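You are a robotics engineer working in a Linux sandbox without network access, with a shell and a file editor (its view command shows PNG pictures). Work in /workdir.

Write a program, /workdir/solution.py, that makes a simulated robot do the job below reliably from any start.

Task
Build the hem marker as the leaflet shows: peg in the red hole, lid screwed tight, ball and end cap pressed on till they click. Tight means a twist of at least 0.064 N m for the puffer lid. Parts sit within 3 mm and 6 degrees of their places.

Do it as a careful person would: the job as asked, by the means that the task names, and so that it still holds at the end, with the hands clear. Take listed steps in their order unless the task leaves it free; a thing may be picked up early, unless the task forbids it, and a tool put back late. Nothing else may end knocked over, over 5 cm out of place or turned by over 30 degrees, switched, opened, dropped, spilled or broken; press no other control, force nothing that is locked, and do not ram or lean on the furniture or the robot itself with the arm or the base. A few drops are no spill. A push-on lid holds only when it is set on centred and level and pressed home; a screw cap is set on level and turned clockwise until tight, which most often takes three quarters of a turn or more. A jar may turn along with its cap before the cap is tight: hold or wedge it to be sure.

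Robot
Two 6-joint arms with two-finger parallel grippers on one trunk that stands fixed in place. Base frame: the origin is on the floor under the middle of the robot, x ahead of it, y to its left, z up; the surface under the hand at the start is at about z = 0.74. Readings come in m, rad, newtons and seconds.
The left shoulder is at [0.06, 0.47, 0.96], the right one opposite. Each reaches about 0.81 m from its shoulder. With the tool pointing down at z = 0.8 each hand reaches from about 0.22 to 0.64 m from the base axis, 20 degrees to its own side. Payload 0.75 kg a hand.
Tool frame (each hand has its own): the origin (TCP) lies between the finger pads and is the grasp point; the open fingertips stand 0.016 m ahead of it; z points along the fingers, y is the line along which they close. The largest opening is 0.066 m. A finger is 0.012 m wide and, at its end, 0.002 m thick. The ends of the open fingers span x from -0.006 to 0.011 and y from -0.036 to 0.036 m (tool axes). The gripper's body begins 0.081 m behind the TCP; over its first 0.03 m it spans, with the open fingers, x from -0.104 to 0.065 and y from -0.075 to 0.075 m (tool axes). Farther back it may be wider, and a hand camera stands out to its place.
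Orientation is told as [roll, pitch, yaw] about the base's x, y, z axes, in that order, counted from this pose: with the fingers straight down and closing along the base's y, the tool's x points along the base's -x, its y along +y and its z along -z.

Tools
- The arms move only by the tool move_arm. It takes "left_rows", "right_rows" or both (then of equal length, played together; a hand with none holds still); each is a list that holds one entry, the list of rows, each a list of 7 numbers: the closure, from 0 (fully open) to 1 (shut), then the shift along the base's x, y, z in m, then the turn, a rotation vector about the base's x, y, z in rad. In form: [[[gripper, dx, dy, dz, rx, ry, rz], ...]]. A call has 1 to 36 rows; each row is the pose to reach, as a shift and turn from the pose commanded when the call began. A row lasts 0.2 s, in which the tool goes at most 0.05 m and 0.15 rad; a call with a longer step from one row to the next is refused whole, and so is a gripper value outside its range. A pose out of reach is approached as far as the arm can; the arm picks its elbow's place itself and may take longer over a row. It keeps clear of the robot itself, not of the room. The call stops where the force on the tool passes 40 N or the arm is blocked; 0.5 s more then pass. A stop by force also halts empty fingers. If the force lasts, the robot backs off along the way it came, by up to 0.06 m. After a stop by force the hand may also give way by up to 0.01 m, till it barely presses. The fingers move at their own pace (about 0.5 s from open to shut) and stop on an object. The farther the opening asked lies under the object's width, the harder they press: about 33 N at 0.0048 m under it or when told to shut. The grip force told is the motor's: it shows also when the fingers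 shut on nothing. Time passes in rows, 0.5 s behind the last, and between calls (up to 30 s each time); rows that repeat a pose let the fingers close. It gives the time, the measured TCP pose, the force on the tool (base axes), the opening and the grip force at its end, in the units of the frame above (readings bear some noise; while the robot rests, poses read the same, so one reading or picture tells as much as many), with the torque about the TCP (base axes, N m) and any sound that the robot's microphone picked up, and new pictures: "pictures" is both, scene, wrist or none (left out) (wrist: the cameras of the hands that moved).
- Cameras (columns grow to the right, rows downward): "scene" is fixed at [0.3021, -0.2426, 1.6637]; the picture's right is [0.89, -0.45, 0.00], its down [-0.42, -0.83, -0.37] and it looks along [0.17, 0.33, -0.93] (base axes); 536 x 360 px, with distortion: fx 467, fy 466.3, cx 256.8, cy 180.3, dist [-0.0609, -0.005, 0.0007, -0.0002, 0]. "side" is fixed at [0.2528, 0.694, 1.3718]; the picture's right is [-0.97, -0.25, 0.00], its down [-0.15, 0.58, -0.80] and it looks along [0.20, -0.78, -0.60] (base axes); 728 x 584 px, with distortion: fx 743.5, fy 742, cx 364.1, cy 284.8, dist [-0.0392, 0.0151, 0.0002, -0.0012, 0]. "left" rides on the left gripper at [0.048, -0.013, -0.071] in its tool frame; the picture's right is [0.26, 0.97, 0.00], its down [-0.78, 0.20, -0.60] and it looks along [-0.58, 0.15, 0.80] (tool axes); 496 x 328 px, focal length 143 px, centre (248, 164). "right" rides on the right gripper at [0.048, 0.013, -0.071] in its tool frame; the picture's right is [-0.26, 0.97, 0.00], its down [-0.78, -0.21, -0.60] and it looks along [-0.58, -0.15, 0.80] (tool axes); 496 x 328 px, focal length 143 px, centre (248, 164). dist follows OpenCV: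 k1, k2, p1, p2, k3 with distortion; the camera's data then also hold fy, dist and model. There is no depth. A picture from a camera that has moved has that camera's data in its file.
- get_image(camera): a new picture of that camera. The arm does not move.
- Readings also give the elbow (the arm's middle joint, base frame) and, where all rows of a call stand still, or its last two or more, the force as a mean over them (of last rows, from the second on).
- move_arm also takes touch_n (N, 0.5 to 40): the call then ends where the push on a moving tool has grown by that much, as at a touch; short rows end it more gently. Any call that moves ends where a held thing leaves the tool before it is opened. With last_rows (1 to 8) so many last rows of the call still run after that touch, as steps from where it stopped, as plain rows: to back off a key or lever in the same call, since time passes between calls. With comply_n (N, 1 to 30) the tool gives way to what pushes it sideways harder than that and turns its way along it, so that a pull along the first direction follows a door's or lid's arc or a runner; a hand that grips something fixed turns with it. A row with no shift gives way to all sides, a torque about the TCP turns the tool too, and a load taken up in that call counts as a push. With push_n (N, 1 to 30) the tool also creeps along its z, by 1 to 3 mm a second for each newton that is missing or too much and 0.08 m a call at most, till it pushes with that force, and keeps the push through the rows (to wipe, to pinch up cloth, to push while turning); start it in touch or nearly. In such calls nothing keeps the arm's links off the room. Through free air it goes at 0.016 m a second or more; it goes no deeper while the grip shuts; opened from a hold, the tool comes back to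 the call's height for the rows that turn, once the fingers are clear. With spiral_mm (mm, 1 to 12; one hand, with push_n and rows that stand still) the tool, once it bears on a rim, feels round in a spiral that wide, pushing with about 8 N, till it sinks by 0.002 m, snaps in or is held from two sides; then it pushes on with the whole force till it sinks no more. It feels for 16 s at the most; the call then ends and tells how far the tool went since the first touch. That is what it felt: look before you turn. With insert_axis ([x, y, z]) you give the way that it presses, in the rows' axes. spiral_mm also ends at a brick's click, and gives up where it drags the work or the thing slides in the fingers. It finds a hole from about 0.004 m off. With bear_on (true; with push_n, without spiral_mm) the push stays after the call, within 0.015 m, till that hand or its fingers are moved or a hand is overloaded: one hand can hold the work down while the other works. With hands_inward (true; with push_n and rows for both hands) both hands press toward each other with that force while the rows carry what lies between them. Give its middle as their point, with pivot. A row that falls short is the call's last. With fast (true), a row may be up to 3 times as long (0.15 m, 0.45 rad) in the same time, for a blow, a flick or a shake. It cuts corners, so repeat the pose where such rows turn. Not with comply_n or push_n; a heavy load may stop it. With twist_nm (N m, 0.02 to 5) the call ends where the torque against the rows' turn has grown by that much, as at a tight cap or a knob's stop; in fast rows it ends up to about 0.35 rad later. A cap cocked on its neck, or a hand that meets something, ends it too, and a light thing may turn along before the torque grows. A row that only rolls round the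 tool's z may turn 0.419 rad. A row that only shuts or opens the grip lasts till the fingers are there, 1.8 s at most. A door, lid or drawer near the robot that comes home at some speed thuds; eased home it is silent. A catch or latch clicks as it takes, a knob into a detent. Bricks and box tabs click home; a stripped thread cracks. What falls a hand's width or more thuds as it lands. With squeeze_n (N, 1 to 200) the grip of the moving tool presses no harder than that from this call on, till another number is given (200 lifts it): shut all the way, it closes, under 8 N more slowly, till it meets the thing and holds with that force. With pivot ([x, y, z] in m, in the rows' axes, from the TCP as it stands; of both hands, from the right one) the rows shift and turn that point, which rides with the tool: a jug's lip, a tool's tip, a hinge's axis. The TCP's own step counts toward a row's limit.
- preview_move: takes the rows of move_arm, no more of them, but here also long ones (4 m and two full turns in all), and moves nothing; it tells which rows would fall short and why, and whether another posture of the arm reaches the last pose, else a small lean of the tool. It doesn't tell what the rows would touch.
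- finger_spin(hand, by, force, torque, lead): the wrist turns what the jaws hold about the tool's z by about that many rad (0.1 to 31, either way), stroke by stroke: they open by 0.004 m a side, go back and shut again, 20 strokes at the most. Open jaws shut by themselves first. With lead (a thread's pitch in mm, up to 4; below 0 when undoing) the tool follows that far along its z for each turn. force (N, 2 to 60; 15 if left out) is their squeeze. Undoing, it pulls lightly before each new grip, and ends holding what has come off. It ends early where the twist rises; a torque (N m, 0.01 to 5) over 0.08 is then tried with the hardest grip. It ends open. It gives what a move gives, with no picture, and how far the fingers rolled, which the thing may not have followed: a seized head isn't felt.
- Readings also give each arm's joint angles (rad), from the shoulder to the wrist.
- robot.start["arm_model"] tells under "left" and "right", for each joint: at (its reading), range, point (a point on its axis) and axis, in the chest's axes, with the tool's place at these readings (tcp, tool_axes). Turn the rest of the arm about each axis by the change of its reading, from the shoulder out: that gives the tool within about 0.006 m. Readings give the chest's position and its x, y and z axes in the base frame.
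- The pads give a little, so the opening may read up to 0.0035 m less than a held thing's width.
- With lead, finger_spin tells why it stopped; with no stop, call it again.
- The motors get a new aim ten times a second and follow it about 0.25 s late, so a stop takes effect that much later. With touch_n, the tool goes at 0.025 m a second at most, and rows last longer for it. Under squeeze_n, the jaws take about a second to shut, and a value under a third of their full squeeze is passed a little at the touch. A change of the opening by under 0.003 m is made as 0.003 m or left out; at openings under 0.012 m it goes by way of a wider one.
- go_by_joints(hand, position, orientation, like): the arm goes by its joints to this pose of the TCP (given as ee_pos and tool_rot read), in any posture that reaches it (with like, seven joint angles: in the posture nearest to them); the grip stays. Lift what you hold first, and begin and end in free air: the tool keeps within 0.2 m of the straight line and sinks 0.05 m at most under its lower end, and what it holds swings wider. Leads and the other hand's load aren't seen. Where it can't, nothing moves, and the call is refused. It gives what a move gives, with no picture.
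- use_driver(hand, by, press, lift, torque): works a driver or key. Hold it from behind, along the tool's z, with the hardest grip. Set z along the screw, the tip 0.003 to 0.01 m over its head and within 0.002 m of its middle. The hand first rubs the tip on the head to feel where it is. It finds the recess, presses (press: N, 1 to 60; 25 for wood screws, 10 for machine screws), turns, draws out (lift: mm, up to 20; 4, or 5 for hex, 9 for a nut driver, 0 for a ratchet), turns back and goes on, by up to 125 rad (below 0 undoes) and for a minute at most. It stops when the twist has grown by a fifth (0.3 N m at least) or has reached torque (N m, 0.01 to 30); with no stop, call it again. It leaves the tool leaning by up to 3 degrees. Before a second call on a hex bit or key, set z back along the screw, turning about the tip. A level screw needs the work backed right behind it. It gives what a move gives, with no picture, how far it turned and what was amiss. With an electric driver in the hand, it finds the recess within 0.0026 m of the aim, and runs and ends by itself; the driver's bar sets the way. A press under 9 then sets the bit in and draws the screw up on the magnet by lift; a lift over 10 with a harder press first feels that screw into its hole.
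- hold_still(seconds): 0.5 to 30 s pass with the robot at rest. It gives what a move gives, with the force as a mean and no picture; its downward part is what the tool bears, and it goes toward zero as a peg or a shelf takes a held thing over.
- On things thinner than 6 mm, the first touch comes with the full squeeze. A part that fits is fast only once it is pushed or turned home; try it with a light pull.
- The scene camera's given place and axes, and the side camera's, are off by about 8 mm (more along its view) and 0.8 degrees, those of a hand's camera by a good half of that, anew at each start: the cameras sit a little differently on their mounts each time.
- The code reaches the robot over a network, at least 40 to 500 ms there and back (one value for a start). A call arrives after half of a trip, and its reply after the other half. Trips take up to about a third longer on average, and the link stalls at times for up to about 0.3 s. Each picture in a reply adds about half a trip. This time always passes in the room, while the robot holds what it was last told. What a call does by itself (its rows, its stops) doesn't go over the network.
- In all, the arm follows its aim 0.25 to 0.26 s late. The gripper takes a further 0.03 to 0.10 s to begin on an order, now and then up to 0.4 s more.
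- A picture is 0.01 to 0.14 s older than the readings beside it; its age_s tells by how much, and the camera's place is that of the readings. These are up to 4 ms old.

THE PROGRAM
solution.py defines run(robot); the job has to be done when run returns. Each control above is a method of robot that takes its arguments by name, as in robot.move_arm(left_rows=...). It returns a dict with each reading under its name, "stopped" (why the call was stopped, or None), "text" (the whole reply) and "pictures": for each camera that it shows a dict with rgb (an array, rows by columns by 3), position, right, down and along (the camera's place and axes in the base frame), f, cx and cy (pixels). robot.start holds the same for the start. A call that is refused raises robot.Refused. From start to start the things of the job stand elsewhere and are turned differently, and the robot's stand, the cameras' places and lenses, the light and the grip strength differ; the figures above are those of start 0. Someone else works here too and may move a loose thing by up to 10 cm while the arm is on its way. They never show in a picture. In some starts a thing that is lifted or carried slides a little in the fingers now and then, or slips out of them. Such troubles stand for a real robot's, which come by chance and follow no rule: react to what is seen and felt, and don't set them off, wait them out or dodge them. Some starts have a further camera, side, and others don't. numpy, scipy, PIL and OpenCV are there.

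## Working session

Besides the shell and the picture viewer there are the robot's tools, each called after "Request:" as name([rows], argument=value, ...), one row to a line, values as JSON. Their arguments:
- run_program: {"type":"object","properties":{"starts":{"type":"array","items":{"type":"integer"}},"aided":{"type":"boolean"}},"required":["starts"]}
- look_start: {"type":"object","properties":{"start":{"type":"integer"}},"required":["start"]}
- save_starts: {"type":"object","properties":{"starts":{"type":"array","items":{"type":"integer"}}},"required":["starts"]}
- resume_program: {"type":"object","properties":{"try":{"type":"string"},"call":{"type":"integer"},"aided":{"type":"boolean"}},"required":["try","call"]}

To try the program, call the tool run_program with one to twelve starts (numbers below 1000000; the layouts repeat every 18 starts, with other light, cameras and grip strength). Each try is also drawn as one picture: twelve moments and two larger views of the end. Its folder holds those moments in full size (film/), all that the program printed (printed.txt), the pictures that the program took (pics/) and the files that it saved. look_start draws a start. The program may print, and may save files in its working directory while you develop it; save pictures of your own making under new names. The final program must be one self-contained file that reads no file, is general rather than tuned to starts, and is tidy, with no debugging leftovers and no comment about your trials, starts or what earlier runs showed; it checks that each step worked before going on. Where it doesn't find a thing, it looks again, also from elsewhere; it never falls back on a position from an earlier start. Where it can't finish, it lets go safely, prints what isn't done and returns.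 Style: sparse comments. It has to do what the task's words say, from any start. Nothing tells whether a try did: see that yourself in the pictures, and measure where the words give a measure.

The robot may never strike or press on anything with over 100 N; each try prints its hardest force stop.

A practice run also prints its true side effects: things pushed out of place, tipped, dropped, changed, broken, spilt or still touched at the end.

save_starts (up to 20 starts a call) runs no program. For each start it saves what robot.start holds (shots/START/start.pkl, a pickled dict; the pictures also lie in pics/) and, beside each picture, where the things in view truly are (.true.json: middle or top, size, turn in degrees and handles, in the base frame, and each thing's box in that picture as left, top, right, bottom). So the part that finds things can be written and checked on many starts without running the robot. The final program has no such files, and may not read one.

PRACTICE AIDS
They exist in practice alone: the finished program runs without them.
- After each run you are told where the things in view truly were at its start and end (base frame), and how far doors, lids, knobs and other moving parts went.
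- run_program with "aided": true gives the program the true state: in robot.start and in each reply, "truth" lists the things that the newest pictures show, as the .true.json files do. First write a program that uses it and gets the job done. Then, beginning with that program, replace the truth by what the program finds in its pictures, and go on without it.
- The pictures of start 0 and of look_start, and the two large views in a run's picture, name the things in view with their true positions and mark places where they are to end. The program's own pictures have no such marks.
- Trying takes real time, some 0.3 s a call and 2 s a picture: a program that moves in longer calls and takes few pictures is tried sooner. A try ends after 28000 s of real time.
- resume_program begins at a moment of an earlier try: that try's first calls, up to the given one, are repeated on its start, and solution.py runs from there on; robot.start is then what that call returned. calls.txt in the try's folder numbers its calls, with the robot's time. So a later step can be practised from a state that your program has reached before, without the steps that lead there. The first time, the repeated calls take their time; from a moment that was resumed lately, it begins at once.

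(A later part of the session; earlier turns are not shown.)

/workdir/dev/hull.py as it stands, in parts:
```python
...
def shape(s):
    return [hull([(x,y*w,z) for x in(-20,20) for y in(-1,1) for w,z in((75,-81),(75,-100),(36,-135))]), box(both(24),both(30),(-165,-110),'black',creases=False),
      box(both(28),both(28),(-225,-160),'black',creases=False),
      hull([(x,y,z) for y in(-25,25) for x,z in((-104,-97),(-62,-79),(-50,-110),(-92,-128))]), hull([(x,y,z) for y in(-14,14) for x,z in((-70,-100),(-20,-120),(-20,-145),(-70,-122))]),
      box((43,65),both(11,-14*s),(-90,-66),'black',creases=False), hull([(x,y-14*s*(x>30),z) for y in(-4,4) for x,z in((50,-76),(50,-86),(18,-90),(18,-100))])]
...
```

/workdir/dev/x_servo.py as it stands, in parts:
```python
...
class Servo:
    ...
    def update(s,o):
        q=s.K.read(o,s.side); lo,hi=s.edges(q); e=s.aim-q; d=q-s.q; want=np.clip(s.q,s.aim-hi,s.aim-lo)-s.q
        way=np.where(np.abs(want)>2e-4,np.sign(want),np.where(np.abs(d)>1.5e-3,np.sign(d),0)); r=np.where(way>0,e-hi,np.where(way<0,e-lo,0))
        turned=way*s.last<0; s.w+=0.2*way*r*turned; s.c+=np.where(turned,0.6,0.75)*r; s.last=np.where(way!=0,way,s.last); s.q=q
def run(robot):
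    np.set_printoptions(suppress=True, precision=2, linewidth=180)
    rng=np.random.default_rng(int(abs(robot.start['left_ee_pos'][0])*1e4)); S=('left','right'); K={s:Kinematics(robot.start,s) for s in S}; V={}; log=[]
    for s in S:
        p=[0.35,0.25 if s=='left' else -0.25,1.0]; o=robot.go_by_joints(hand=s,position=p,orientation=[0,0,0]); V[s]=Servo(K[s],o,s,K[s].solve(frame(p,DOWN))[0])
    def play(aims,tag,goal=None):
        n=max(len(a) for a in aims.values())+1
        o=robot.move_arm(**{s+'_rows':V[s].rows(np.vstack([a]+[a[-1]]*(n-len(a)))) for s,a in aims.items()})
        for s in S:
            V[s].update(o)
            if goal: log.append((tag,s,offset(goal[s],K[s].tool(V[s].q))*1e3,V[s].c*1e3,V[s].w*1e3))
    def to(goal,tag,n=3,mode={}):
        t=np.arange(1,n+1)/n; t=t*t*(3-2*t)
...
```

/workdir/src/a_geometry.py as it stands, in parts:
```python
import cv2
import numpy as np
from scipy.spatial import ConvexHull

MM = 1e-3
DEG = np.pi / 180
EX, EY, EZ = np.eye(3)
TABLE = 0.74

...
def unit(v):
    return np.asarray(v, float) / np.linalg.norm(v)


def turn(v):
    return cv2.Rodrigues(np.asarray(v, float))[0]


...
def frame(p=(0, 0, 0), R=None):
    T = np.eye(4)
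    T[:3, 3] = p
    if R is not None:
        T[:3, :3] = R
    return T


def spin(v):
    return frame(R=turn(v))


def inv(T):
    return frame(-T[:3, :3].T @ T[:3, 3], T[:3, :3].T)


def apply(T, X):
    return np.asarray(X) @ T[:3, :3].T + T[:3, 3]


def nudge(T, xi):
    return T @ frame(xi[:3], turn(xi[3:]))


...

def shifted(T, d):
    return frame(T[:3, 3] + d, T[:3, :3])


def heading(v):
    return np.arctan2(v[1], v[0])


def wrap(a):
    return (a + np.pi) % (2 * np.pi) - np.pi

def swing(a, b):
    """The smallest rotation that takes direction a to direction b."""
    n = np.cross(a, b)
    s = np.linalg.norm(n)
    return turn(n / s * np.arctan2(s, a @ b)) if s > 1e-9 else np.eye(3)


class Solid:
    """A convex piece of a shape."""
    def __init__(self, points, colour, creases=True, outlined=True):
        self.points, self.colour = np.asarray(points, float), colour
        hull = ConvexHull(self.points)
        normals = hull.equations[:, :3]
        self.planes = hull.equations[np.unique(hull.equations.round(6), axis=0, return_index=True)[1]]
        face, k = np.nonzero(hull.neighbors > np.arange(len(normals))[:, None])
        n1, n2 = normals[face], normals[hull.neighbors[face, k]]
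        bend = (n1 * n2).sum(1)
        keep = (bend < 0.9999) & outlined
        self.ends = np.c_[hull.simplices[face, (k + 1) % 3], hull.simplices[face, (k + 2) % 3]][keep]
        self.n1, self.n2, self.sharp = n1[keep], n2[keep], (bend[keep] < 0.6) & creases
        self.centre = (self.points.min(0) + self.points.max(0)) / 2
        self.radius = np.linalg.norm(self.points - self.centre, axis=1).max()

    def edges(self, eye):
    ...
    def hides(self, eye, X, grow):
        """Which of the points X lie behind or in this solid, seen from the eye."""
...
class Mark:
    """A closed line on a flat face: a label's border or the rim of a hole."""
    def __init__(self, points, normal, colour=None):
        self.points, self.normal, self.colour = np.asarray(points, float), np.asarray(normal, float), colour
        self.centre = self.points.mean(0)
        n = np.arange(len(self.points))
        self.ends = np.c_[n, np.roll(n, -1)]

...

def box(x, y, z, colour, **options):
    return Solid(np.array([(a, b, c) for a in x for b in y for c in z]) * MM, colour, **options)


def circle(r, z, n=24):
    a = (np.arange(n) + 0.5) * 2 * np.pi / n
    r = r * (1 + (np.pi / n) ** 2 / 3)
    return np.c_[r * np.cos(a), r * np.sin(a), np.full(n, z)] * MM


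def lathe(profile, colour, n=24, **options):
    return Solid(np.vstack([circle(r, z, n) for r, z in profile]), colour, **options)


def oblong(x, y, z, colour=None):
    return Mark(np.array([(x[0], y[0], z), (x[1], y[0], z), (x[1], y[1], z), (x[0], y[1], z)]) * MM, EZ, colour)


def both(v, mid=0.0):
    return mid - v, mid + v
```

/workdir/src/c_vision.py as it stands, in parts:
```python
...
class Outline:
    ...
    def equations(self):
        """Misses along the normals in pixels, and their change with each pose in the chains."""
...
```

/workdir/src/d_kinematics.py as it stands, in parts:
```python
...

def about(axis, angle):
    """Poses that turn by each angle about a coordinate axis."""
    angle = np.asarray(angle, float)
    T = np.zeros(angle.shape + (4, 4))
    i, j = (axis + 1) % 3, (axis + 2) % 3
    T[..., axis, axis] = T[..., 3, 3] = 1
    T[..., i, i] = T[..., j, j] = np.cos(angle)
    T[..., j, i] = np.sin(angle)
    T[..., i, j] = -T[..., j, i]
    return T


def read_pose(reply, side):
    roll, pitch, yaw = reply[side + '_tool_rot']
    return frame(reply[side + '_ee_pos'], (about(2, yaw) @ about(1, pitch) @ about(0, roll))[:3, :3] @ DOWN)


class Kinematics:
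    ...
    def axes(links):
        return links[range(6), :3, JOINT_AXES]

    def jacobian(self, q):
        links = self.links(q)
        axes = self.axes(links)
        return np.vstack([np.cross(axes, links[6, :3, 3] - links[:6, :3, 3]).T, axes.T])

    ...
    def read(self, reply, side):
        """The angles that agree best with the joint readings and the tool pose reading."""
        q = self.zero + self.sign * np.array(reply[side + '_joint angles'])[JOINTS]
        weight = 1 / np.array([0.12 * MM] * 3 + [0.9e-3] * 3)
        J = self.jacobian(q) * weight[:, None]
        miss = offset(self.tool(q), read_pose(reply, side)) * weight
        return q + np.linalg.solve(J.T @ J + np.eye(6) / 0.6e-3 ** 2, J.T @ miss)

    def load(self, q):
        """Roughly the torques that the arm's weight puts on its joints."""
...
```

```bash
cd /workdir; python3 - <<'E'
s=open('src/a_geometry.py').read()
s=s.replace("""import cv2
import numpy as np
from scipy.spatial import ConvexHull
""","""import cv2
import numpy as np
from scipy.ndimage import distance_transform_edt
from scipy.sparse.csgraph import dijkstra
from scipy.spatial import ConvexHull

cv2.setNumThreads(1)
""")
s=s.replace('''def turn(v):
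''','''def norm(v):
    return np.linalg.norm(v, axis=-1)


def ramp(x, lo, hi):
    return np.clip((x - lo) / (hi - lo), 0, 1)


def skew(v):
    return np.array([[0, -v[2], v[1]], [v[2], 0, -v[0]], [-v[1], v[0], 0]])


def turn(v):
''',1)
s=s.replace('''def spin(v):
    return frame(R=turn(v))
''','''def about(axis, angle):
    """Poses that turn by each angle about a coordinate axis."""
    angle = np.asarray(angle, float)
    T = np.zeros(angle.shape + (4, 4))
    i, j = (axis + 1) % 3, (axis + 2) % 3
    T[..., axis, axis] = T[..., 3, 3] = 1
    T[..., i, i] = T[..., j, j] = np.cos(angle)
    T[..., j, i] = np.sin(angle)
    T[..., i, j] = -T[..., j, i]
    return T


def at(x, y, z):
    return frame(np.array([x, y, z]) * MM)
''')
s=s.replace('''def shifted(T, d):
    return frame(T[:3, 3] + d, T[:3, :3])
''','''def shifted(T, d):
    T = np.array(T)
    T[..., :3, 3] += d
    return T


def turned(T, v, pivot):
    R = turn(v)
    return frame(pivot - R @ pivot, R) @ T
''')
s=s.replace('''    return turn(n / s * np.arctan2(s, a @ b)) if s > 1e-9 else np.eye(3)
''','''    if s < 1e-9:
        return np.eye(3) if a @ b > 0 else turn(np.pi * unit(np.cross(a, np.roll(a, 1) + (0.1, 0.2, 0.3))))
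    return turn(n / s * np.arctan2(s, a @ b))
''')
s=s.replace("hull.equations.round(6)","hull.equations.round(6) + 0.0")
s=s.replace('''        self.radius = np.linalg.norm(self.points - self.centre, axis=1).max()
''','''        self.radius, self.volume = norm(self.points - self.centre).max(), hull.volume
''')
s=s.replace('''        self.centre = self.points.mean(0)
''','''        self.centre = self.points.mean(0)
        self.radius = norm(self.points - self.centre).max()
''')
s=s.replace('''def box(x, y, z, colour, **options):
    return Solid(np.array([(a, b, c) for a in x for b in y for c in z]) * MM, colour, **options)
''','''class Bulk:
    """The distance field of a shape, for keeping clear of it."""

    def __init__(self, shape, cell=1.5 * MM, pad=24 * MM):
        self.shape, self.cell, self.pad = shape, cell, pad
        solids = [piece for piece in shape if isinstance(piece, Solid)]
        self.corners = np.vstack([solid.points for solid in solids])
        self.centre = (self.corners.min(0) + self.corners.max(0)) / 2
        self.radius = norm(self.corners - self.centre).max()
        self.origin = self.corners.min(0) - pad
        inside = np.zeros(np.ceil((np.ptp(self.corners, axis=0) + 2 * pad) / cell).astype(int) + 1, bool)
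        for solid in solids:
            lo, hi = self.cells(solid.points.min(0)), self.cells(solid.points.max(0)) + 1
            for layer in np.mgrid[tuple(map(slice, lo, hi))].reshape(3, hi[0] - lo[0], -1).transpose(1, 2, 0):
                inside[tuple(layer.T)] |= solid.distance(self.origin + layer * cell) < cell / 4
        self.field = ((distance_transform_edt(~inside) - distance_transform_edt(inside) + inside - 0.25) * cell).astype(np.float32)

    def cells(self, X):
        return ((X - self.origin) / self.cell + 0.5).astype(int)

    def distance(self, X):
        return self.field.take(np.ravel_multi_index(self.cells(X).T, self.field.shape, mode='clip'))

    def skin(self, spacing):
        points = np.vstack([self.corners, self.origin + np.argwhere(np.abs(self.field) < self.cell / 2) * self.cell])
        points = points[self.distance(points) > -self.cell]
        return points[np.unique(np.floor(points / spacing), axis=0, return_index=True)[1]]


def hull(points, colour='black', **options):
    return Solid(np.array(points) * MM, colour, **options)


def box(x, y, z, colour='black', **options):
    return hull([(a, b, c) for a in x for b in y for c in z], colour, **options)
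''')
open('src/a_geometry.py','w').write(s)
s=open('src/d_kinematics.py').read()
i=s.index('def about('); j=s.index('def read_pose')
open('src/d_kinematics.py','w').write(s[:i]+s[j:])
E
mkdir -p old; cp src/c_vision.py old/c_vision_v1.py
cat > src/b_shapes.py <<'E'


# ---------------------------------------------------------------- shapes (mm)

class Kind:
    """A part: its shape, the ways to hold it and the ways it can lie."""

    def __init__(self, colour, shape, holds=(), round_=False):
        self.colour, self.shape, self.round = colour, shape, round_
        self.bulk = Bulk(shape)
        self.skin = self.bulk.skin(8 * MM)
        solids = [piece for piece in shape if isinstance(piece, Solid)]
        self.weight_centre = np.average([s.centre for s in solids], axis=0, weights=[s.volume for s in solids])
        self.rests = self.resting_poses()
        self.grasps = [g for hold in holds for g in self.grasps_of(*hold)]

    def resting_poses(self):
        planes = Solid(self.bulk.corners, None).planes
        height = -planes[:, :3] @ self.weight_centre - planes[:, 3]
        under = self.weight_centre + planes[:, :3] * height[:, None]
        downs = []
        for n in planes[(under @ planes[:, :3].T + planes[:, 3]).max(1) < 1e-6, :3]:
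            n = np.array([np.hypot(*n[:2]), 0, n[2]]) if self.round else n
            if all(n @ known < 0.99 for known in downs):
                downs.append(n)
        return [self.laid(frame(R=swing(n, -EZ))) for n in sorted(downs, key=lambda n: n[2])]

    def laid(self, T):
        """The pose T moved up or down until the part touches the table."""
        return shifted(T, EZ * (TABLE - apply(T, self.bulk.corners)[:, 2].min()))

    def grasps_of(self, point, across, width, cost=0.0, fits=True):
        point, y, width = np.array(point) * MM, turn(EZ * across * DEG) @ EX, width * MM
        for lean in np.arange(0, 181 if self.round else 360, 12) * DEG:
            z = turn(y * lean) @ -EZ
            for roll in (1, -1):
                for depth in (12, 7):
                    T = frame(point, np.c_[np.cross(y, z) * roll, y * roll, z]) @ at(-3, 0, -depth)
                    shut, wide = (self.bulk.distance(apply(T, hand_points(w))).min() for w in (width, width + 12 * MM))
                    if shut > -1.6 * MM and wide > 2.5 * MM:
                        yield Grasp(T, width, point, cost + 0.04 * (depth - 7), fits)


class Grasp:
    def __init__(self, T, width, point, cost, fits):
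        self.T, self.width, self.point, self.cost, self.fits = T, width, point, cost, fits


def finger_shape(side):
    def face(*points):
        return [(x, (17 - z) * 0.1, z) for x, z in points]

    def piece(points):
        return hull(np.array(points) * (1, side, 1), creases=False)

    knuckle = [(17 + 9.6 * np.cos(a), -50.1 + 9.6 * np.sin(a)) for a in np.arange(16) * np.pi / 8]
    return [piece(face((-1.9, 16.2), (7.8, 16), (-20.6, -55.6), (-26.8, -53.9))
                  + [(-1.9, 2.4, 16.2), (-20.6, 27, -55.6), (-26.8, 27, -53.9), (-12.3, 23.4, -34.7), (-20, 23.4, -34.7)]),
            piece(face((8, 16.2), (-1.9, 16.2), (10.5, -43.7), (18.7, -36.8))
                  + [(8, 2.4, 16.2), (-1.9, 2.4, 16.2), (18.7, 25.6, -36.8), (10.5, 25.6, -43.7)]),
            piece(face(*knuckle) + [(x, 27, z) for x, z in knuckle]),
            piece([(x, y, z) for x in (-19.2, 18.9) for y in (8, 27) for z in (-55.6, -82)])]


def screw_holes(side):
    ring = circle(1.1, 0, 12)[:, [0, 2, 1]]
    return [Mark((ring + np.array([x, 7.95, -62.2]) * MM) * (1, side, 1), -side * EY, 'void') for x in (-12.2, 0, 12.1)]


def palm_shape():
    return [hull([(x, y * w, z) for x in both(23) for y in (-1, 1) for w, z in ((75, -81), (75, -100), (36, -135))]),
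            box(both(24), both(30), (-165, -110)), box(both(28), both(28), (-225, -160)),
            hull([(x, y, z) for y in both(24) for x, z in ((-106, -117), (-93, -93), (-50, -116), (-63, -141))]),
            box((-60, -20), both(14), (-140, -118)), box((44, 65), both(23), (-90, -68)),
            hull([(x, y * w, z) for y in (-1, 1) for x, w, z in ((50, 17, -76), (50, 17, -86), (18, 4, -90), (18, 4, -100))])]


def hand_points(width):
    return np.vstack([PALM_SKIN, FINGER_SKIN + EY * width / 2, (FINGER_SKIN + EY * width / 2) * (1, -1, 1)])


FINGERS = {side: Bulk(finger_shape(side)) for side in (1, -1)}
PALM = Bulk(palm_shape(), 4 * MM, 40 * MM)
FOREARM = Bulk([box((-40, 320), both(35), both(35))], 7 * MM, 50 * MM)
UPPER_ARM = [box((0, 340), both(45), both(65))]
PALM_SKIN, FOREARM_SKIN = PALM.skin(20 * MM), FOREARM.skin(45 * MM)
FINGER_SKIN = np.vstack([[p for p in FINGERS[1].skin(4 * MM) if p[2] > -2 * MM],
                         [p for p in FINGERS[1].skin(11 * MM) if p[2] <= -2 * MM]])
HAND_MARGIN = np.clip(-0.1 * hand_points(0)[:, 2], 0, 10 * MM)
LEAFLET = Bulk([hull([(x, y, z) for y in both(210) for x, z in ((0, 3.5), (5, 0), (193, 262), (188, 265))], 'white'),
                hull([(x, y, z) for y in both(195) for x, z in ((10, 0), (193, 0), (193, 255))], 'white', outlined=False)],
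               6 * MM, 48 * MM)


def make_kinds():
    def hole(r, z, colour=None):
        return Mark(circle(r, 0, 16)[:, [0, 2, 1]] + np.array([0, -5.8, z]) * MM, -EY, colour)

    plate = [(x * (50.2 + 14.8 * np.cos(a)), y * (30.2 + 14.8 * np.sin(a)), z)
             for x in (-1, 1) for y in (-1, 1) for a in np.linspace(0, np.pi / 2, 5) for z in (0, 4.2)]
    bulb = [(20.3 * np.sin(a), 31.2 - 21.4 * np.cos(a)) for a in np.linspace(0.15, np.pi - 0.15, 16)]
    return {
        'foot': Kind('navy', [
            hull(plate, 'navy'), box(both(60.2), both(40.2), (3.2, 14.1), 'navy'), box(both(14.9, -20), both(11), (14.1, 39), 'navy'),
            oblong(both(10, -20), both(6), 39), oblong(both(25.2, 28), both(8.2, -22), 14.1, 'wood')],
            [((-20, 0, 27), 0, 30), ((-13, 0, 28), 90, 22, 0.5)]),
        'rest': Kind('wood', [
            box(both(18), both(60), (0, 3), 'wood'), box(both(18), (-55, -43), (3, 14), 'wood'), box(both(18), (43, 55), (3, 14), 'wood')]),
        'rule': Kind('wood', [
            box(both(9.9), both(5.8), (0, 190.3), 'wood'), lathe([(2.8, 189), (2.8, 198)], 'brass', 12),
            hole(2.6, 49.1), hole(2.6, 74.1), hole(2.6, 99.1), hole(5.75, 74.1, 'red')],
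            [((0, 0, 95), 0, 20), ((0, 0, 80), 0, 20, 0.2), ((0, 0, 110), 0, 20, 0.3), ((0, 0, 95), 90, 12, 0.3)]),
        'peg': Kind('red', [
            lathe([(7.7, 0), (7.7, 12)], 'red'), lathe([(4, 11), (4, 18.1)], 'steel', 16),
            lathe([(2.4, 17), (2.4, 40.8), (1.4, 42.3)], 'steel', 12, creases=False)],
            [((0, 0, 7), 90, 15.6)], True),
        'slider': Kind('black', [
            box(both(13.7), both(9.6), (0, 41.4)), box(both(18.2, 58.1), both(18.2), (0, 19.3)), box((12.7, 41), both(5), (0.2, 15)),
            oblong(both(10.2), both(6.15), 41.4), oblong(both(15.3, 58.1), both(15.3), 19.3)],
            [((4, 0, 26), 90, 19.2), ((0, 0, 30), 0, 27.4, 0.2), ((52, 0, 11), 90, 36.4, 0.6)]),
        'puffer': Kind('white', [
            box(both(14.8), both(14.8), (0, 34.4), 'white'), lathe([(10.9, 33.4), (10.9, 43.4)], 'white'), Mark(circle(8.2, 43.4), EZ),
            hull([(x, s * y, z) for x, y in ((14.3, 3.3), (35.9, 10.8)) for s in (-1, 1) for z in (25.5, 30.1)], 'brass')],
            [((0, 0, 29), 90, 29.6)] + [((0, 0, 42), a, 21.8, 1.0) for a in (0, 45, 135)]),
        'cartridge': Kind('sky', [lathe([(5.9, 0), (7.15, 2), (7.15, 40.8), (5.3, 43.4)], 'sky', creases=False)],
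            [((0, 0, 37), 90, 14.3), ((0, 0, 22), 90, 14.3, 0.2, False)], True),
        'lid': Kind('black', [lathe([(15, 0), (15, 18.3)], 'black', 32), lathe([(3.1, 17), (3.1, 28)], 'brass', 12, creases=False)],
            [((0, 0, 10.5), 90, 30)], True),
        'ball': Kind('orange', [
            lathe(bulb, 'orange', 32, creases=False), lathe([(8.55, 1), (8.55, 14)], 'orange', creases=False),
            lathe([(9.3, 0), (9.3, 3.4)], 'orange', creases=False)],
            [((0, 0, 31), 90, 40.6)], True),
        'cap': Kind('brass', [lathe([(10.7, 0), (10.7, 11.9), (7, 13.7), (3, 14.6)], 'brass', creases=False)],
            [((0, 0, 7.5), 90, 21.4)], True)}
E
cd dev; python3 - <<'E'
import time; t=time.time()
from lib import *
G=load('a','b'); print(time.time()-t); K=G['make_kinds'](); print(time.time()-t)
print(len(G['PALM_SKIN']),len(G['FINGER_SKIN']),len(G['FOREARM_SKIN']))
for n,k in K.items(): print(n,len(k.skin),len(k.grasps),(k.weight_centre*1e3).round(),[(-T[2,:3]).round(2).tolist() for T in k.rests])
import resource; print(resource.getrusage(0).ru_maxrss/1e3)
E
```

```text
3.7563865184783936
6.832563877105713
194 137 36
foot 444 110 [-2.  0.  9.] [[-0.0, -0.0, -1.0], [0.0, -0.65, 0.76], [-0.0, 0.65, 0.76], [0.36, -0.0, 0.93]]
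rest 120 0 [0. 0. 4.] [[-0.0, -0.0, -1.0], [-1.0, -0.0, -0.0], [1.0, -0.0, -0.0], [0.0, 0.0, 1.0]]
rule 196 378 [ 0. -0. 96.] [[-0.0, -0.0, -1.0], [-1.0, -0.0, -0.0], [-0.0, -1.0, -0.0], [-0.0, 1.0, -0.0], [1.0, -0.0, -0.0], [0.0, 0.0, 1.0]]
peg 24 64 [ 0. -0. 10.] [[-0.0, -0.0, -1.0], [1.0, -0.0, -0.0], [0.0, 0.0, 1.0]]
slider 174 295 [31.  0. 14.] [[-0.0, -0.0, -1.0], [-1.0, -0.0, -0.0], [-0.16, -0.99, -0.0], [-0.16, 0.99, -0.0], [1.0, -0.0, -0.0], [0.33, -0.0, 0.94]]
puffer 90 143 [ 1. -0. 20.] [[-0.0, -0.0, -1.0], [0.77, -0.0, -0.64], [-1.0, -0.0, -0.0], [-0.0, -1.0, -0.0], [-0.0, 1.0, -0.0], [0.47, -0.0, 0.88], [0.4, 0.23, 0.89], [0.4, -0.23, 0.89], [0.0, 0.0, 1.0]]
cartridge 24 128 [ 0. -0. 22.] [[-0.0, -0.0, -1.0], [1.0, -0.0, -0.0], [0.0, 0.0, 1.0]]
lid 48 64 [ 0. -0.  9.] [[-0.0, -0.0, -1.0], [1.0, -0.0, -0.0], [0.63, -0.0, 0.78], [0.0, 0.0, 1.0]]
ball 124 64 [ 0. -0. 29.] [[-0.0, -0.0, -1.0], [0.94, -0.0, -0.35], [0.98, -0.0, -0.18], [0.44, -0.0, 0.9], [0.25, -0.0, 0.97], [0.0, 0.0, 1.0]]
cap 24 64 [ 0. -0.  7.] [[-0.0, -0.0, -1.0], [1.0, -0.0, -0.0], [0.0, 0.0, 1.0]]
144.176
```

```bash
cd /workdir; cat > src/c_vision.py <<'E'


# ---------------------------------------------------------------- pictures

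TABLE_RGB = np.array([95., 121., 99.])


def sample(image, uv):
    flat = np.asarray(uv, np.float32).reshape(-1, 2)
    pad = -len(flat) % 256
    grid = np.vstack([flat, np.zeros((pad, 2), np.float32)]).reshape(-1, 256, 2)
    out = cv2.remap(image, grid, None, cv2.INTER_LINEAR, borderMode=cv2.BORDER_REPLICATE)
    return out.reshape((-1,) + image.shape[2:])[:len(flat)].reshape(np.shape(uv)[:-1] + image.shape[2:])


def camera_pose(picture):
    u, _, vt = np.linalg.svd(np.array([picture[k] for k in ('right', 'down', 'along')], float).T)
    return frame(picture['position'], u @ vt)


class Body:
    """A shape that rides on a node; one that is not fitted only hides others."""

    def __init__(self, shape, node, local=np.eye(4), fitted=True, grow=0.3 * MM):
        self.shape, self.node, self.local, self.fitted, self.grow = shape, node, local, fitted, grow

    def world(self):
        return self.node.world() @ self.local


class View:
    """A picture, undistorted and balanced on the green table, and the bodies that may show in it."""

    def __init__(self, picture, camera, bodies):
        rgb = np.asarray(picture['rgb'])[..., :3].astype(np.float32)
        self.f = np.array([picture['f'], picture.get('fy', picture['f'])], float)
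        self.c = np.array([picture['cx'], picture['cy']], float) - 0.5
        if picture.get('dist') is not None:
            K = np.array([[self.f[0], 0, self.c[0]], [0, self.f[1], self.c[1]], [0, 0, 1]])
            rgb = cv2.undistort(rgb, K, np.asarray(picture['dist'], float))
        self.camera, self.bodies, self.size = camera, bodies, np.array(rgb.shape[1::-1])
        self.balance(rgb)
        self.rgb = rgb * camera.gain
        soft = cv2.GaussianBlur(self.rgb, (0, 0), 0.6) + 8
        self.light = np.log(soft.sum(2) / np.float32(TABLE_RGB.sum() + 24))
        self.red, self.blue = np.log(soft[..., 0] / soft[..., 1]), np.log(soft[..., 2] / soft[..., 1])
        self.maps = {}

    def balance(self, rgb):
        px = cv2.blur(rgb, (5, 5))[::3, ::3].reshape(-1, 3) + 1
        a, b = np.log(px[:, 0] / px[:, 1]), np.log(px[:, 2] / px[:, 1])
        green = (a < -0.09) & (b < -0.06) & (a + b < -0.3) & (a > -0.5) & (b > -0.5) & (px[:, 1] > 45)
        if green.mean() > 0.02:
            self.camera.gain = (TABLE_RGB / np.median(px[green], axis=0)).astype(np.float32)

    def like(self, colour):
        """How well each pixel fits a colour, from 0 to 1."""
        if colour not in self.maps:
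            l, a, b = self.light, self.red, self.blue
            self.maps[colour] = {
                'table': lambda: ramp(np.hypot(a + 0.22, b + 0.18), 0.19, 0.11) * ramp(l, -1.1, -0.8),
                'navy': lambda: ramp(b, -0.04, 0.14) * ramp(a, -0.04, -0.16),
                'sky': lambda: ramp(b, 0.0, 0.22) * ramp(a, -0.28, -0.45) * ramp(l, -0.75, -0.45),
                'wood': lambda: ramp(a, -0.1, 0.1) * ramp(a, 0.55, 0.4) * ramp(b, -0.2, -0.42),
                'brass': lambda: ramp(a, -0.14, 0.06) * ramp(a, 0.6, 0.45) * ramp(b, -0.22, -0.55),
                'red': lambda: ramp(a, 0.1, 0.6) * ramp(b + 0.45 * a, -0.2, 0.1),
                'orange': lambda: ramp(a, 0.2, 0.65) * ramp(b, 0.0, -0.2),
                'white': lambda: self.like('steel') * ramp(l, -0.45, 0.0),
                'steel': lambda: ramp(np.hypot(a, b), 0.24, 0.13),
                'void': lambda: ramp(cv2.medianBlur((l * 60 + 160).clip(0, 255).astype(np.uint8), 21) / 60 - 160 / 60 - l, 0.08, 0.4),
                'black': lambda: ramp(l, -0.3, -0.65) * ramp(np.hypot(a, b), 0.28, 0.16),
            }[colour]().astype(np.float32)
        return self.maps[colour]

    def pixels(self, Xc):
        return Xc[..., :2] / np.maximum(Xc[..., 2:], 1e-4) * self.f + self.c

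    def project(self, X):
        return self.pixels(apply(inv(self.camera.world()), X))

    def inside(self, uv, border=3):
        return ((uv > border) & (uv < self.size - 1 - border)).all(-1)

    def outlines(self, bodies=None):
        eye, screens = self.camera.world()[:3, 3], []
        for body in self.bodies:
            T = body.world()
            screens += [(body, piece, inv(T), apply(T, piece.centre) - eye) for piece in body.shape if isinstance(piece, Solid)]
        rays, radii = np.array([s[3] for s in screens]), np.array([s[1].radius + 2 * s[0].grow for s in screens])
        found = []
        for body in bodies or [body for body in self.bodies if body.fitted]:
            outline = Outline(self, body.shape, body.world(), body)
            if outline.weight.sum() >= 4:
                X = apply(body.world(), outline.X)
                middle = X.mean(0) - eye
                apart = np.arccos(np.clip(rays @ unit(middle) / norm(rays), -1, 1))
                near = (apart < half_angle(radii, rays) + half_angle(norm(X - X.mean(0)).max(), middle))
                seen = np.ones(len(X), bool)
                for k in np.nonzero(near & (norm(rays) - radii < norm(X - eye).max()))[0]:
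                    owner, piece, N, _ = screens[k]
                    hidden = piece.hides(apply(N, eye), apply(N, X), -0.1 * MM if owner is body else owner.grow)
                    seen &= ~hidden | (owner is body and outline.piece == body.shape.index(piece))
                outline.keep(seen)
            if outline.weight.sum() >= 4:
                found.append(outline)
        return found


def half_angle(radius, ray):
    return np.where(radius < norm(ray), np.arcsin(np.minimum(radius / norm(ray), 1)), np.pi)


class Outline:
    """Points along the edges of a shape as a view should show them, and where they are found."""

    def __init__(self, view, shape, T, body=None, spacing=2.0):
        self.view, self.shape, self.body = view, shape, body
        M = inv(view.camera.world()) @ T
        eye, edges = inv(M)[:3, 3], []
        for k, piece in enumerate(shape):
            ends, rim = piece.edges(eye)
            edges.append(np.c_[piece.points[ends].reshape(-1, 6), np.tile([*piece.centre, k], (len(rim), 1)), rim])
        edges = np.vstack(edges)
        a, b = apply(M, edges[:, :3]), apply(M, edges[:, 3:6])
        length = norm(view.pixels(a) - view.pixels(b))
        count = np.where(np.maximum(a[:, 2], b[:, 2]) > 0.01, np.clip(np.round(length / spacing), 1, 70), 0).astype(int)
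        i = np.repeat(np.arange(len(edges)), count)
        t = (np.arange(len(i)) - np.repeat(np.cumsum(count) - count, count) + 0.5) / count[i]
        self.along = edges[i, 3:6] - edges[i, :3]
        self.X = edges[i, :3] + self.along * t[:, None]
        self.inward, self.piece, self.rim = edges[i, 6:9] - self.X, edges[i, 9].astype(int), edges[i, 10] > 0
        self.weight = np.minimum(length[i] / count[i] / spacing, 1)
        self.place(T)
        self.target, self.trust, self.noise = self.uv, np.zeros(len(i)), 1.0
        self.keep((self.depth > 0.015) & view.inside(self.uv))

    def keep(self, which):
        for name in ('X', 'along', 'inward', 'piece', 'rim', 'weight', 'uv', 'depth', 'normal', 'target', 'trust'):
            setattr(self, name, getattr(self, name)[which])

    def place(self, T):
        M = inv(self.view.camera.world()) @ T
        Xc = apply(M, np.array([self.X, self.X + self.along * 1e-3, self.X + self.inward * 1e-3]))
        self.uv, along, inward = self.view.pixels(Xc)
        normal = (along - self.uv)[:, ::-1] * (1, -1) / (norm(along - self.uv)[:, None] + 1e-12)
        self.normal = normal * np.where((normal * (inward - self.uv)).sum(1) > 0, -1, 1)[:, None]
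        self.depth = Xc[0, :, 2]

    def contrast(self, uv, reach=1.4, which=slice(None)):
        """At places uv (points by candidates by 2): how much more of its colour lies inside than outside."""
        out = np.zeros(uv.shape[:2], np.float32)
        colours, rim = np.array([str(piece.colour) for piece in self.shape])[self.piece[which]], self.rim[which]
        for colour in set(colours[rim]):
            i = rim & (colours == colour)
            step, like = self.normal[which][i, None] * reach, self.view.like(colour)
            out[i] = sample(like, uv[i] - step) - sample(like, uv[i] + step)
        return out

    def sparse(self, most=120):
        pick = np.nonzero(self.rim)[0]
        return pick[::len(pick) // most + 1]

    def slide(self, radius):
        """Finds the shift of the whole outline in the picture that fits its colours best."""
        pick, step = self.sparse(), max(1.0, radius / 12)
        self.trust, self.noise = np.zeros(len(self.X)), 2 + step
        if self.weight[pick].sum() < 3:
            return 0.0
        g = np.arange(-np.ceil(radius / step), np.ceil(radius / step) + 0.1) * step
        shifts = np.stack(np.meshgrid(g, g), -1).reshape(-1, 2)
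        fit = self.weight[pick] @ self.contrast(self.uv[pick, None] + shifts, 1.0 + 0.6 * step, pick) / self.weight[pick].sum()
        best = np.argmax(fit * (1 - 0.15 * (shifts ** 2).sum(1) / radius ** 2))
        self.target = self.uv + shifts[best]
        self.trust[pick] = self.weight[pick] * ramp(fit[best], 0.08, 0.25)
        return float(fit[best])

    def snap(self, radius):
        """Finds for each point the nearest fitting edge in the picture."""
        s = np.arange(-radius - 1, radius + 1.01, 0.5)
        line = self.uv[:, None] + self.normal[:, None] * s[:, None]
        side = self.normal[:, None, ::-1] * (0.7, -0.7)
        rgb = (sample(self.view.rgb, line + side) + sample(self.view.rgb, line - side)) / 2
        slope = norm(rgb[:, 2:] - rgb[:, :-2])
        before, mid, after = slope[:, :-2], slope[:, 1:-1], slope[:, 2:]
        s = s[2:-2]
        strength = ramp(mid / (rgb[:, 2:-2].mean(2) + 25), 0.03, 0.22) * (mid >= before) * (mid > after)
        match = np.where(self.rim[:, None], 0.35 + 0.65 * ramp(self.contrast(line[:, 2:-2]), -0.05, 0.45), 0.7)
        worth = np.sqrt(strength) * match
        i, k = np.arange(len(line)), np.argmax(worth * np.exp(-0.7 * (s / radius) ** 2), axis=1)
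        bend = np.minimum(before + after - 2 * mid, -1e-6)[i, k]
        self.target = self.uv + self.normal * (s[k] + 0.25 * np.clip((before - after)[i, k] / bend, -2, 2))[:, None]
        self.trust, self.noise = self.weight * worth[i, k], 0.7

    def misses(self):
        """The misses along the normals in pixels, and their change with a twist of the body about its origin."""
        view, C, T = self.view, self.view.camera.world(), self.body.world()
        Xc = apply(inv(C) @ T, self.X)
        g = self.normal * view.f / Xc[:, 2:]
        g = np.c_[g, -(g * Xc[:, :2]).sum(1) / Xc[:, 2]] @ C[:3, :3].T
        return ((view.pixels(Xc) - self.target) * self.normal).sum(1), np.c_[g, np.cross(self.X @ T[:3, :3].T, g)]

    def twist(self):
        origin = self.body.world()[:3, 3]
        return self.body.node.twist(origin) - self.view.camera.twist(origin)

    def doubt(self, cover):
        """By how many pixels the outline may be off."""
        J, G = self.misses()[1], self.twist()
        return np.sqrt(((J @ (G @ cover @ G.T)) * J).sum(1).max())

    def evidence(self, tolerance):
        """What the targets tell of the twist, allowing that the outline is a little swollen or displaced."""
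        miss, J = self.misses()
        w = self.trust / (1 + (miss / tolerance) ** 2) ** 2 / self.noise ** 2 / (1 + self.trust.sum() / 200)
        slack = np.hypot(0.2 * self.noise, 0.1 * MM * self.view.f[0] / self.depth.mean())
        J = np.c_[J, self.rim * 1.5, self.normal]
        H, e = J.T @ (J * w[:, None]), J.T @ (w * miss)
        K = H[:6, 6:] @ np.linalg.inv(H[6:, 6:] + np.eye(3) / slack ** 2)
        return H[:6, :6] - K @ H[6:, :6], e[:6] - K @ e[6:]

    def quality(self):
        """The share of the outline that lies on an edge of the picture."""
        hit = (np.abs(self.misses()[0]) < 0.9) & (self.trust > 0.25 * self.weight)
        share = self.weight * np.where(self.rim, 1, 0.3)
        return float(share @ hit / share.sum())
E
cat > src/e_belief.py <<'E'


# ---------------------------------------------------------------- belief

class Node:
    """An uncertain pose, told in its parent's frame."""
    size = 6

    def __init__(self, belief, T, parent=None):
        self.belief, self.T, self.parent = belief, T, parent
        self.slot = belief.enrol(self)

    def move(self, step):
        self.T = nudge(self.T, step)

    def slope(self):
        return np.eye(6)

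    def world(self):
        return self.parent.world() @ self.T if self.parent else self.T

    def twist(self, point):
        """How a point of it shifts and turns in the base's axes with each unknown."""
        G = self.parent.twist(point) if self.parent else np.zeros((6, len(self.belief.cover)))
        G[:, self.slot] = lever(self.world(), point) @ self.slope()
        return G

    def play(self, shift, twist, axes=np.eye(3), pivot=None):
        """The ways it may move, given as spreads along and about some axes."""
        T = self.world()
        spread = np.r_[np.broadcast_to(shift, 3) * MM, np.broadcast_to(twist, 3) * DEG]
        return np.linalg.solve(lever(T, T[:3, 3] if pivot is None else pivot), np.kron(np.eye(2), axes) * spread)

    def loosen(self, play, afresh=False):
        if afresh:
            self.belief.cover[self.slot] = self.belief.cover[:, self.slot] = 0
        self.belief.cover[self.slot, self.slot] += play @ play.T

    def attach(self, parent):
        T, F = self.world(), np.eye(len(self.belief.cover))
        G = self.twist(T[:3, 3]) - (parent.twist(T[:3, 3]) if parent else 0)
        F[self.slot] = np.linalg.solve(lever(T, T[:3, 3]), G)
        self.belief.cover = F @ self.belief.cover @ F.T
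        self.parent = parent
        self.put(T)

    def put(self, T):
        self.T = inv(self.parent.world()) @ T if self.parent else T


def lever(T, point):
    """Takes a twist in the frame T to the shift and turn at a point, in the base's axes."""
    L = np.zeros((6, 6))
    L[:3, :3] = L[3:, 3:] = T[:3, :3]
    L[:3, 3:] = skew(T[:3, 3] - point) @ T[:3, :3]
    return L


class Camera(Node):
    def __init__(self, belief, T, shift, twist, parent=None):
        super().__init__(belief, T, parent)
        self.gain = np.ones(3, np.float32)
        self.loosen(self.play(shift, twist, self.world()[:3, :3]))


class Part(Node):
    def __init__(self, belief, name, kind):
        super().__init__(belief, np.eye(4))
        self.name, self.kind, self.known = name, kind, False

    def centre(self):
        return apply(self.world(), self.kind.bulk.centre)

    def loosen(self, play, afresh=False):
        super().loosen(play * np.r_[np.ones(5), not self.kind.round][:, None], afresh)

    def sliding(self, shift, twist):
        return self.play((shift, shift, 0.1), (0.1, 0.1, twist), pivot=self.centre())


class Hand(Node):
    """Where a tool truly is: the motors' readings corrected for joint offsets, flex, the arm's seat and a wobble."""
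    size = 24
    SPREAD = np.r_[20, 20, 25, 55, 35, 35, 0, 4, 5, 15, 15, 15, 5, 5, 5, 9, 9, 9] * 1e-3
    WOBBLE = np.r_[[0.35 * MM] * 3, [0.12 * DEG] * 3]

    def __init__(self, belief, kinematics, q):
        super().__init__(belief, np.eye(4))
        self.kinematics, self.fault, self.q, self.load = kinematics, np.zeros(24), q, kinematics.load(q)
        self.loosen(np.diag(np.r_[self.SPREAD, self.WOBBLE]))
        self.move(0)

    def move(self, step):
        self.fault = self.fault + step
        self.seat = shifted(turned(np.eye(4), self.fault[15:18], self.kinematics.shoulder), self.fault[12:15])
        self.wobble = nudge(np.eye(4), self.fault[18:])
        self.angles = self.q + self.fault[:6] + self.fault[6:12] * self.load
        self.T = self.tool(self.angles)

    def slope(self):
        J = self.kinematics.jacobian(self.angles)
        seat = lever(frame(self.kinematics.shoulder), self.T[:3, 3])
        return np.c_[np.kron(np.eye(2), self.T[:3, :3].T) @ np.c_[J, J * self.load, seat], np.eye(6)]

    def arrive(self, q, shaken=0.0):
        """Takes new readings. The farther it went, the less is left of the old wobble."""
        keep = np.exp(-norm(q - self.q) / 0.2 - 0.03)
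        fade = np.ones(len(self.belief.cover))
        fade[self.slot][18:] = keep
        self.belief.cover *= np.outer(fade, fade)
        self.loosen(np.diag(np.r_[np.zeros(18), self.WOBBLE * np.sqrt(1 - keep ** 2 + shaken ** 2)]))
        self.q, self.load = q, self.kinematics.load(q)
        self.move(self.fault * (fade[self.slot] - 1))

    def links(self, angles):
        return self.seat @ self.kinematics.links(angles)

    def tool(self, angles):
        return self.links(angles)[..., 6, :, :] @ self.wobble

    def solve(self, T):
        return self.kinematics.solve(inv(self.seat) @ T @ inv(self.wobble))

    def reading(self, angles):
        q = angles - self.fault[:6]
        return q - self.fault[6:12] * self.kinematics.load(q)


class Belief:
    """All uncertain poses with their joint covariance, corrected by pictures."""

    def __init__(self):
        self.nodes, self.cover = [], np.zeros((0, 0))

    def enrol(self, node):
        self.nodes.append(node)
        self.cover = np.pad(self.cover, (0, node.size))
        return slice(len(self.cover) - node.size, len(self.cover))

    def memory(self):
        return self.cover.copy(), [dict(vars(node)) for node in self.nodes]

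    def recall(self, memory):
        self.cover = memory[0].copy()
        for node, fields in zip(self.nodes, memory[1]):
            vars(node).update(fields)

    def settle(self, outlines, tolerances, moved):
        """Two steps towards the poses that meet the targets; returns the covariance that would follow."""
        twists = [outline.twist() for outline in outlines]
        for _ in range(2):
            A, b = np.zeros_like(self.cover), np.zeros(len(moved))
            for outline, G, tolerance in zip(outlines, twists, tolerances):
                H, e = outline.evidence(tolerance)
                A += G.T @ H @ G
                b -= G.T @ e
            cover = np.linalg.solve(np.eye(len(b)) + self.cover @ A, self.cover)
            step = cover @ (b + A @ moved) - moved
            moved += step
            for node in self.nodes:
                node.move(step[node.slot])
        return (cover + cover.T) / 2

    def fit(self, views):
        """Fits all poses to the views, coarsely by colour, then by edges; returns the outlines."""
        moved = np.zeros(len(self.cover))
        outlines = [outline for view in views for outline in view.outlines()]
        radii = np.minimum([2.6 * outline.doubt(self.cover) for outline in outlines], 48)
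        if (radii > 4).any():
            while (radii > 4).any():
                for outline, radius in zip(outlines, radii):
                    outline.place(outline.body.world())
                    outline.slide(radius) if radius > 4 else outline.snap(3)
                self.settle(outlines, 0.7 * radii.clip(3), moved)
                radii = radii / 2.2
            outlines = [outline for view in views for outline in view.outlines()]
        for radius in (3.5, 2.5, 1.5, 1.5):
            for outline in outlines:
                outline.place(outline.body.world())
                outline.snap(radius)
            sound = [outline for outline in outlines if radius > 2 or outline.quality() > 0.3]
            cover = self.settle(sound, [0.6 * radius] * len(sound), moved)
        self.cover = cover
        return outlines


def hunt(views, node, play, count=2000):
    """Searches widely for where a node's outlines fit the colours best; returns that fit."""
    rng, best = np.random.default_rng(0), 0.0
    for reach in (2.2, 1.6, 1.3):
        tries = rng.uniform(-1, 1, (count, play.shape[1])) @ play.T
        tries[0] = 0
        total, weight = np.zeros(count), 1e-9
        for outline in [outline for view in views for outline in view.outlines()]:
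            pick, G = outline.sparse(), outline.twist()[:, node.slot]
            if G.any() and len(pick):
                T, C = outline.body.world(), outline.view.camera.world()
                twists = tries @ G.T
                arms = outline.X[pick] @ T[:3, :3].T
                swept = np.cross(twists[:, 3:], arms[:, None])
                X = T[:3, 3] + arms[:, None] + twists[:, :3] + swept + np.cross(twists[:, 3:], swept) / 2
                share = outline.weight[pick] * outline.weight[outline.rim].sum() / outline.weight[pick].sum()
                total += share @ outline.contrast(outline.view.pixels(apply(inv(C), X)), reach, pick)
                weight += share.sum()
        node.move(tries[np.argmax(total)])
        play, count, best = play * 0.3, 400, float(total.max() / weight)
    return best
E
```

```text
(no output)
```

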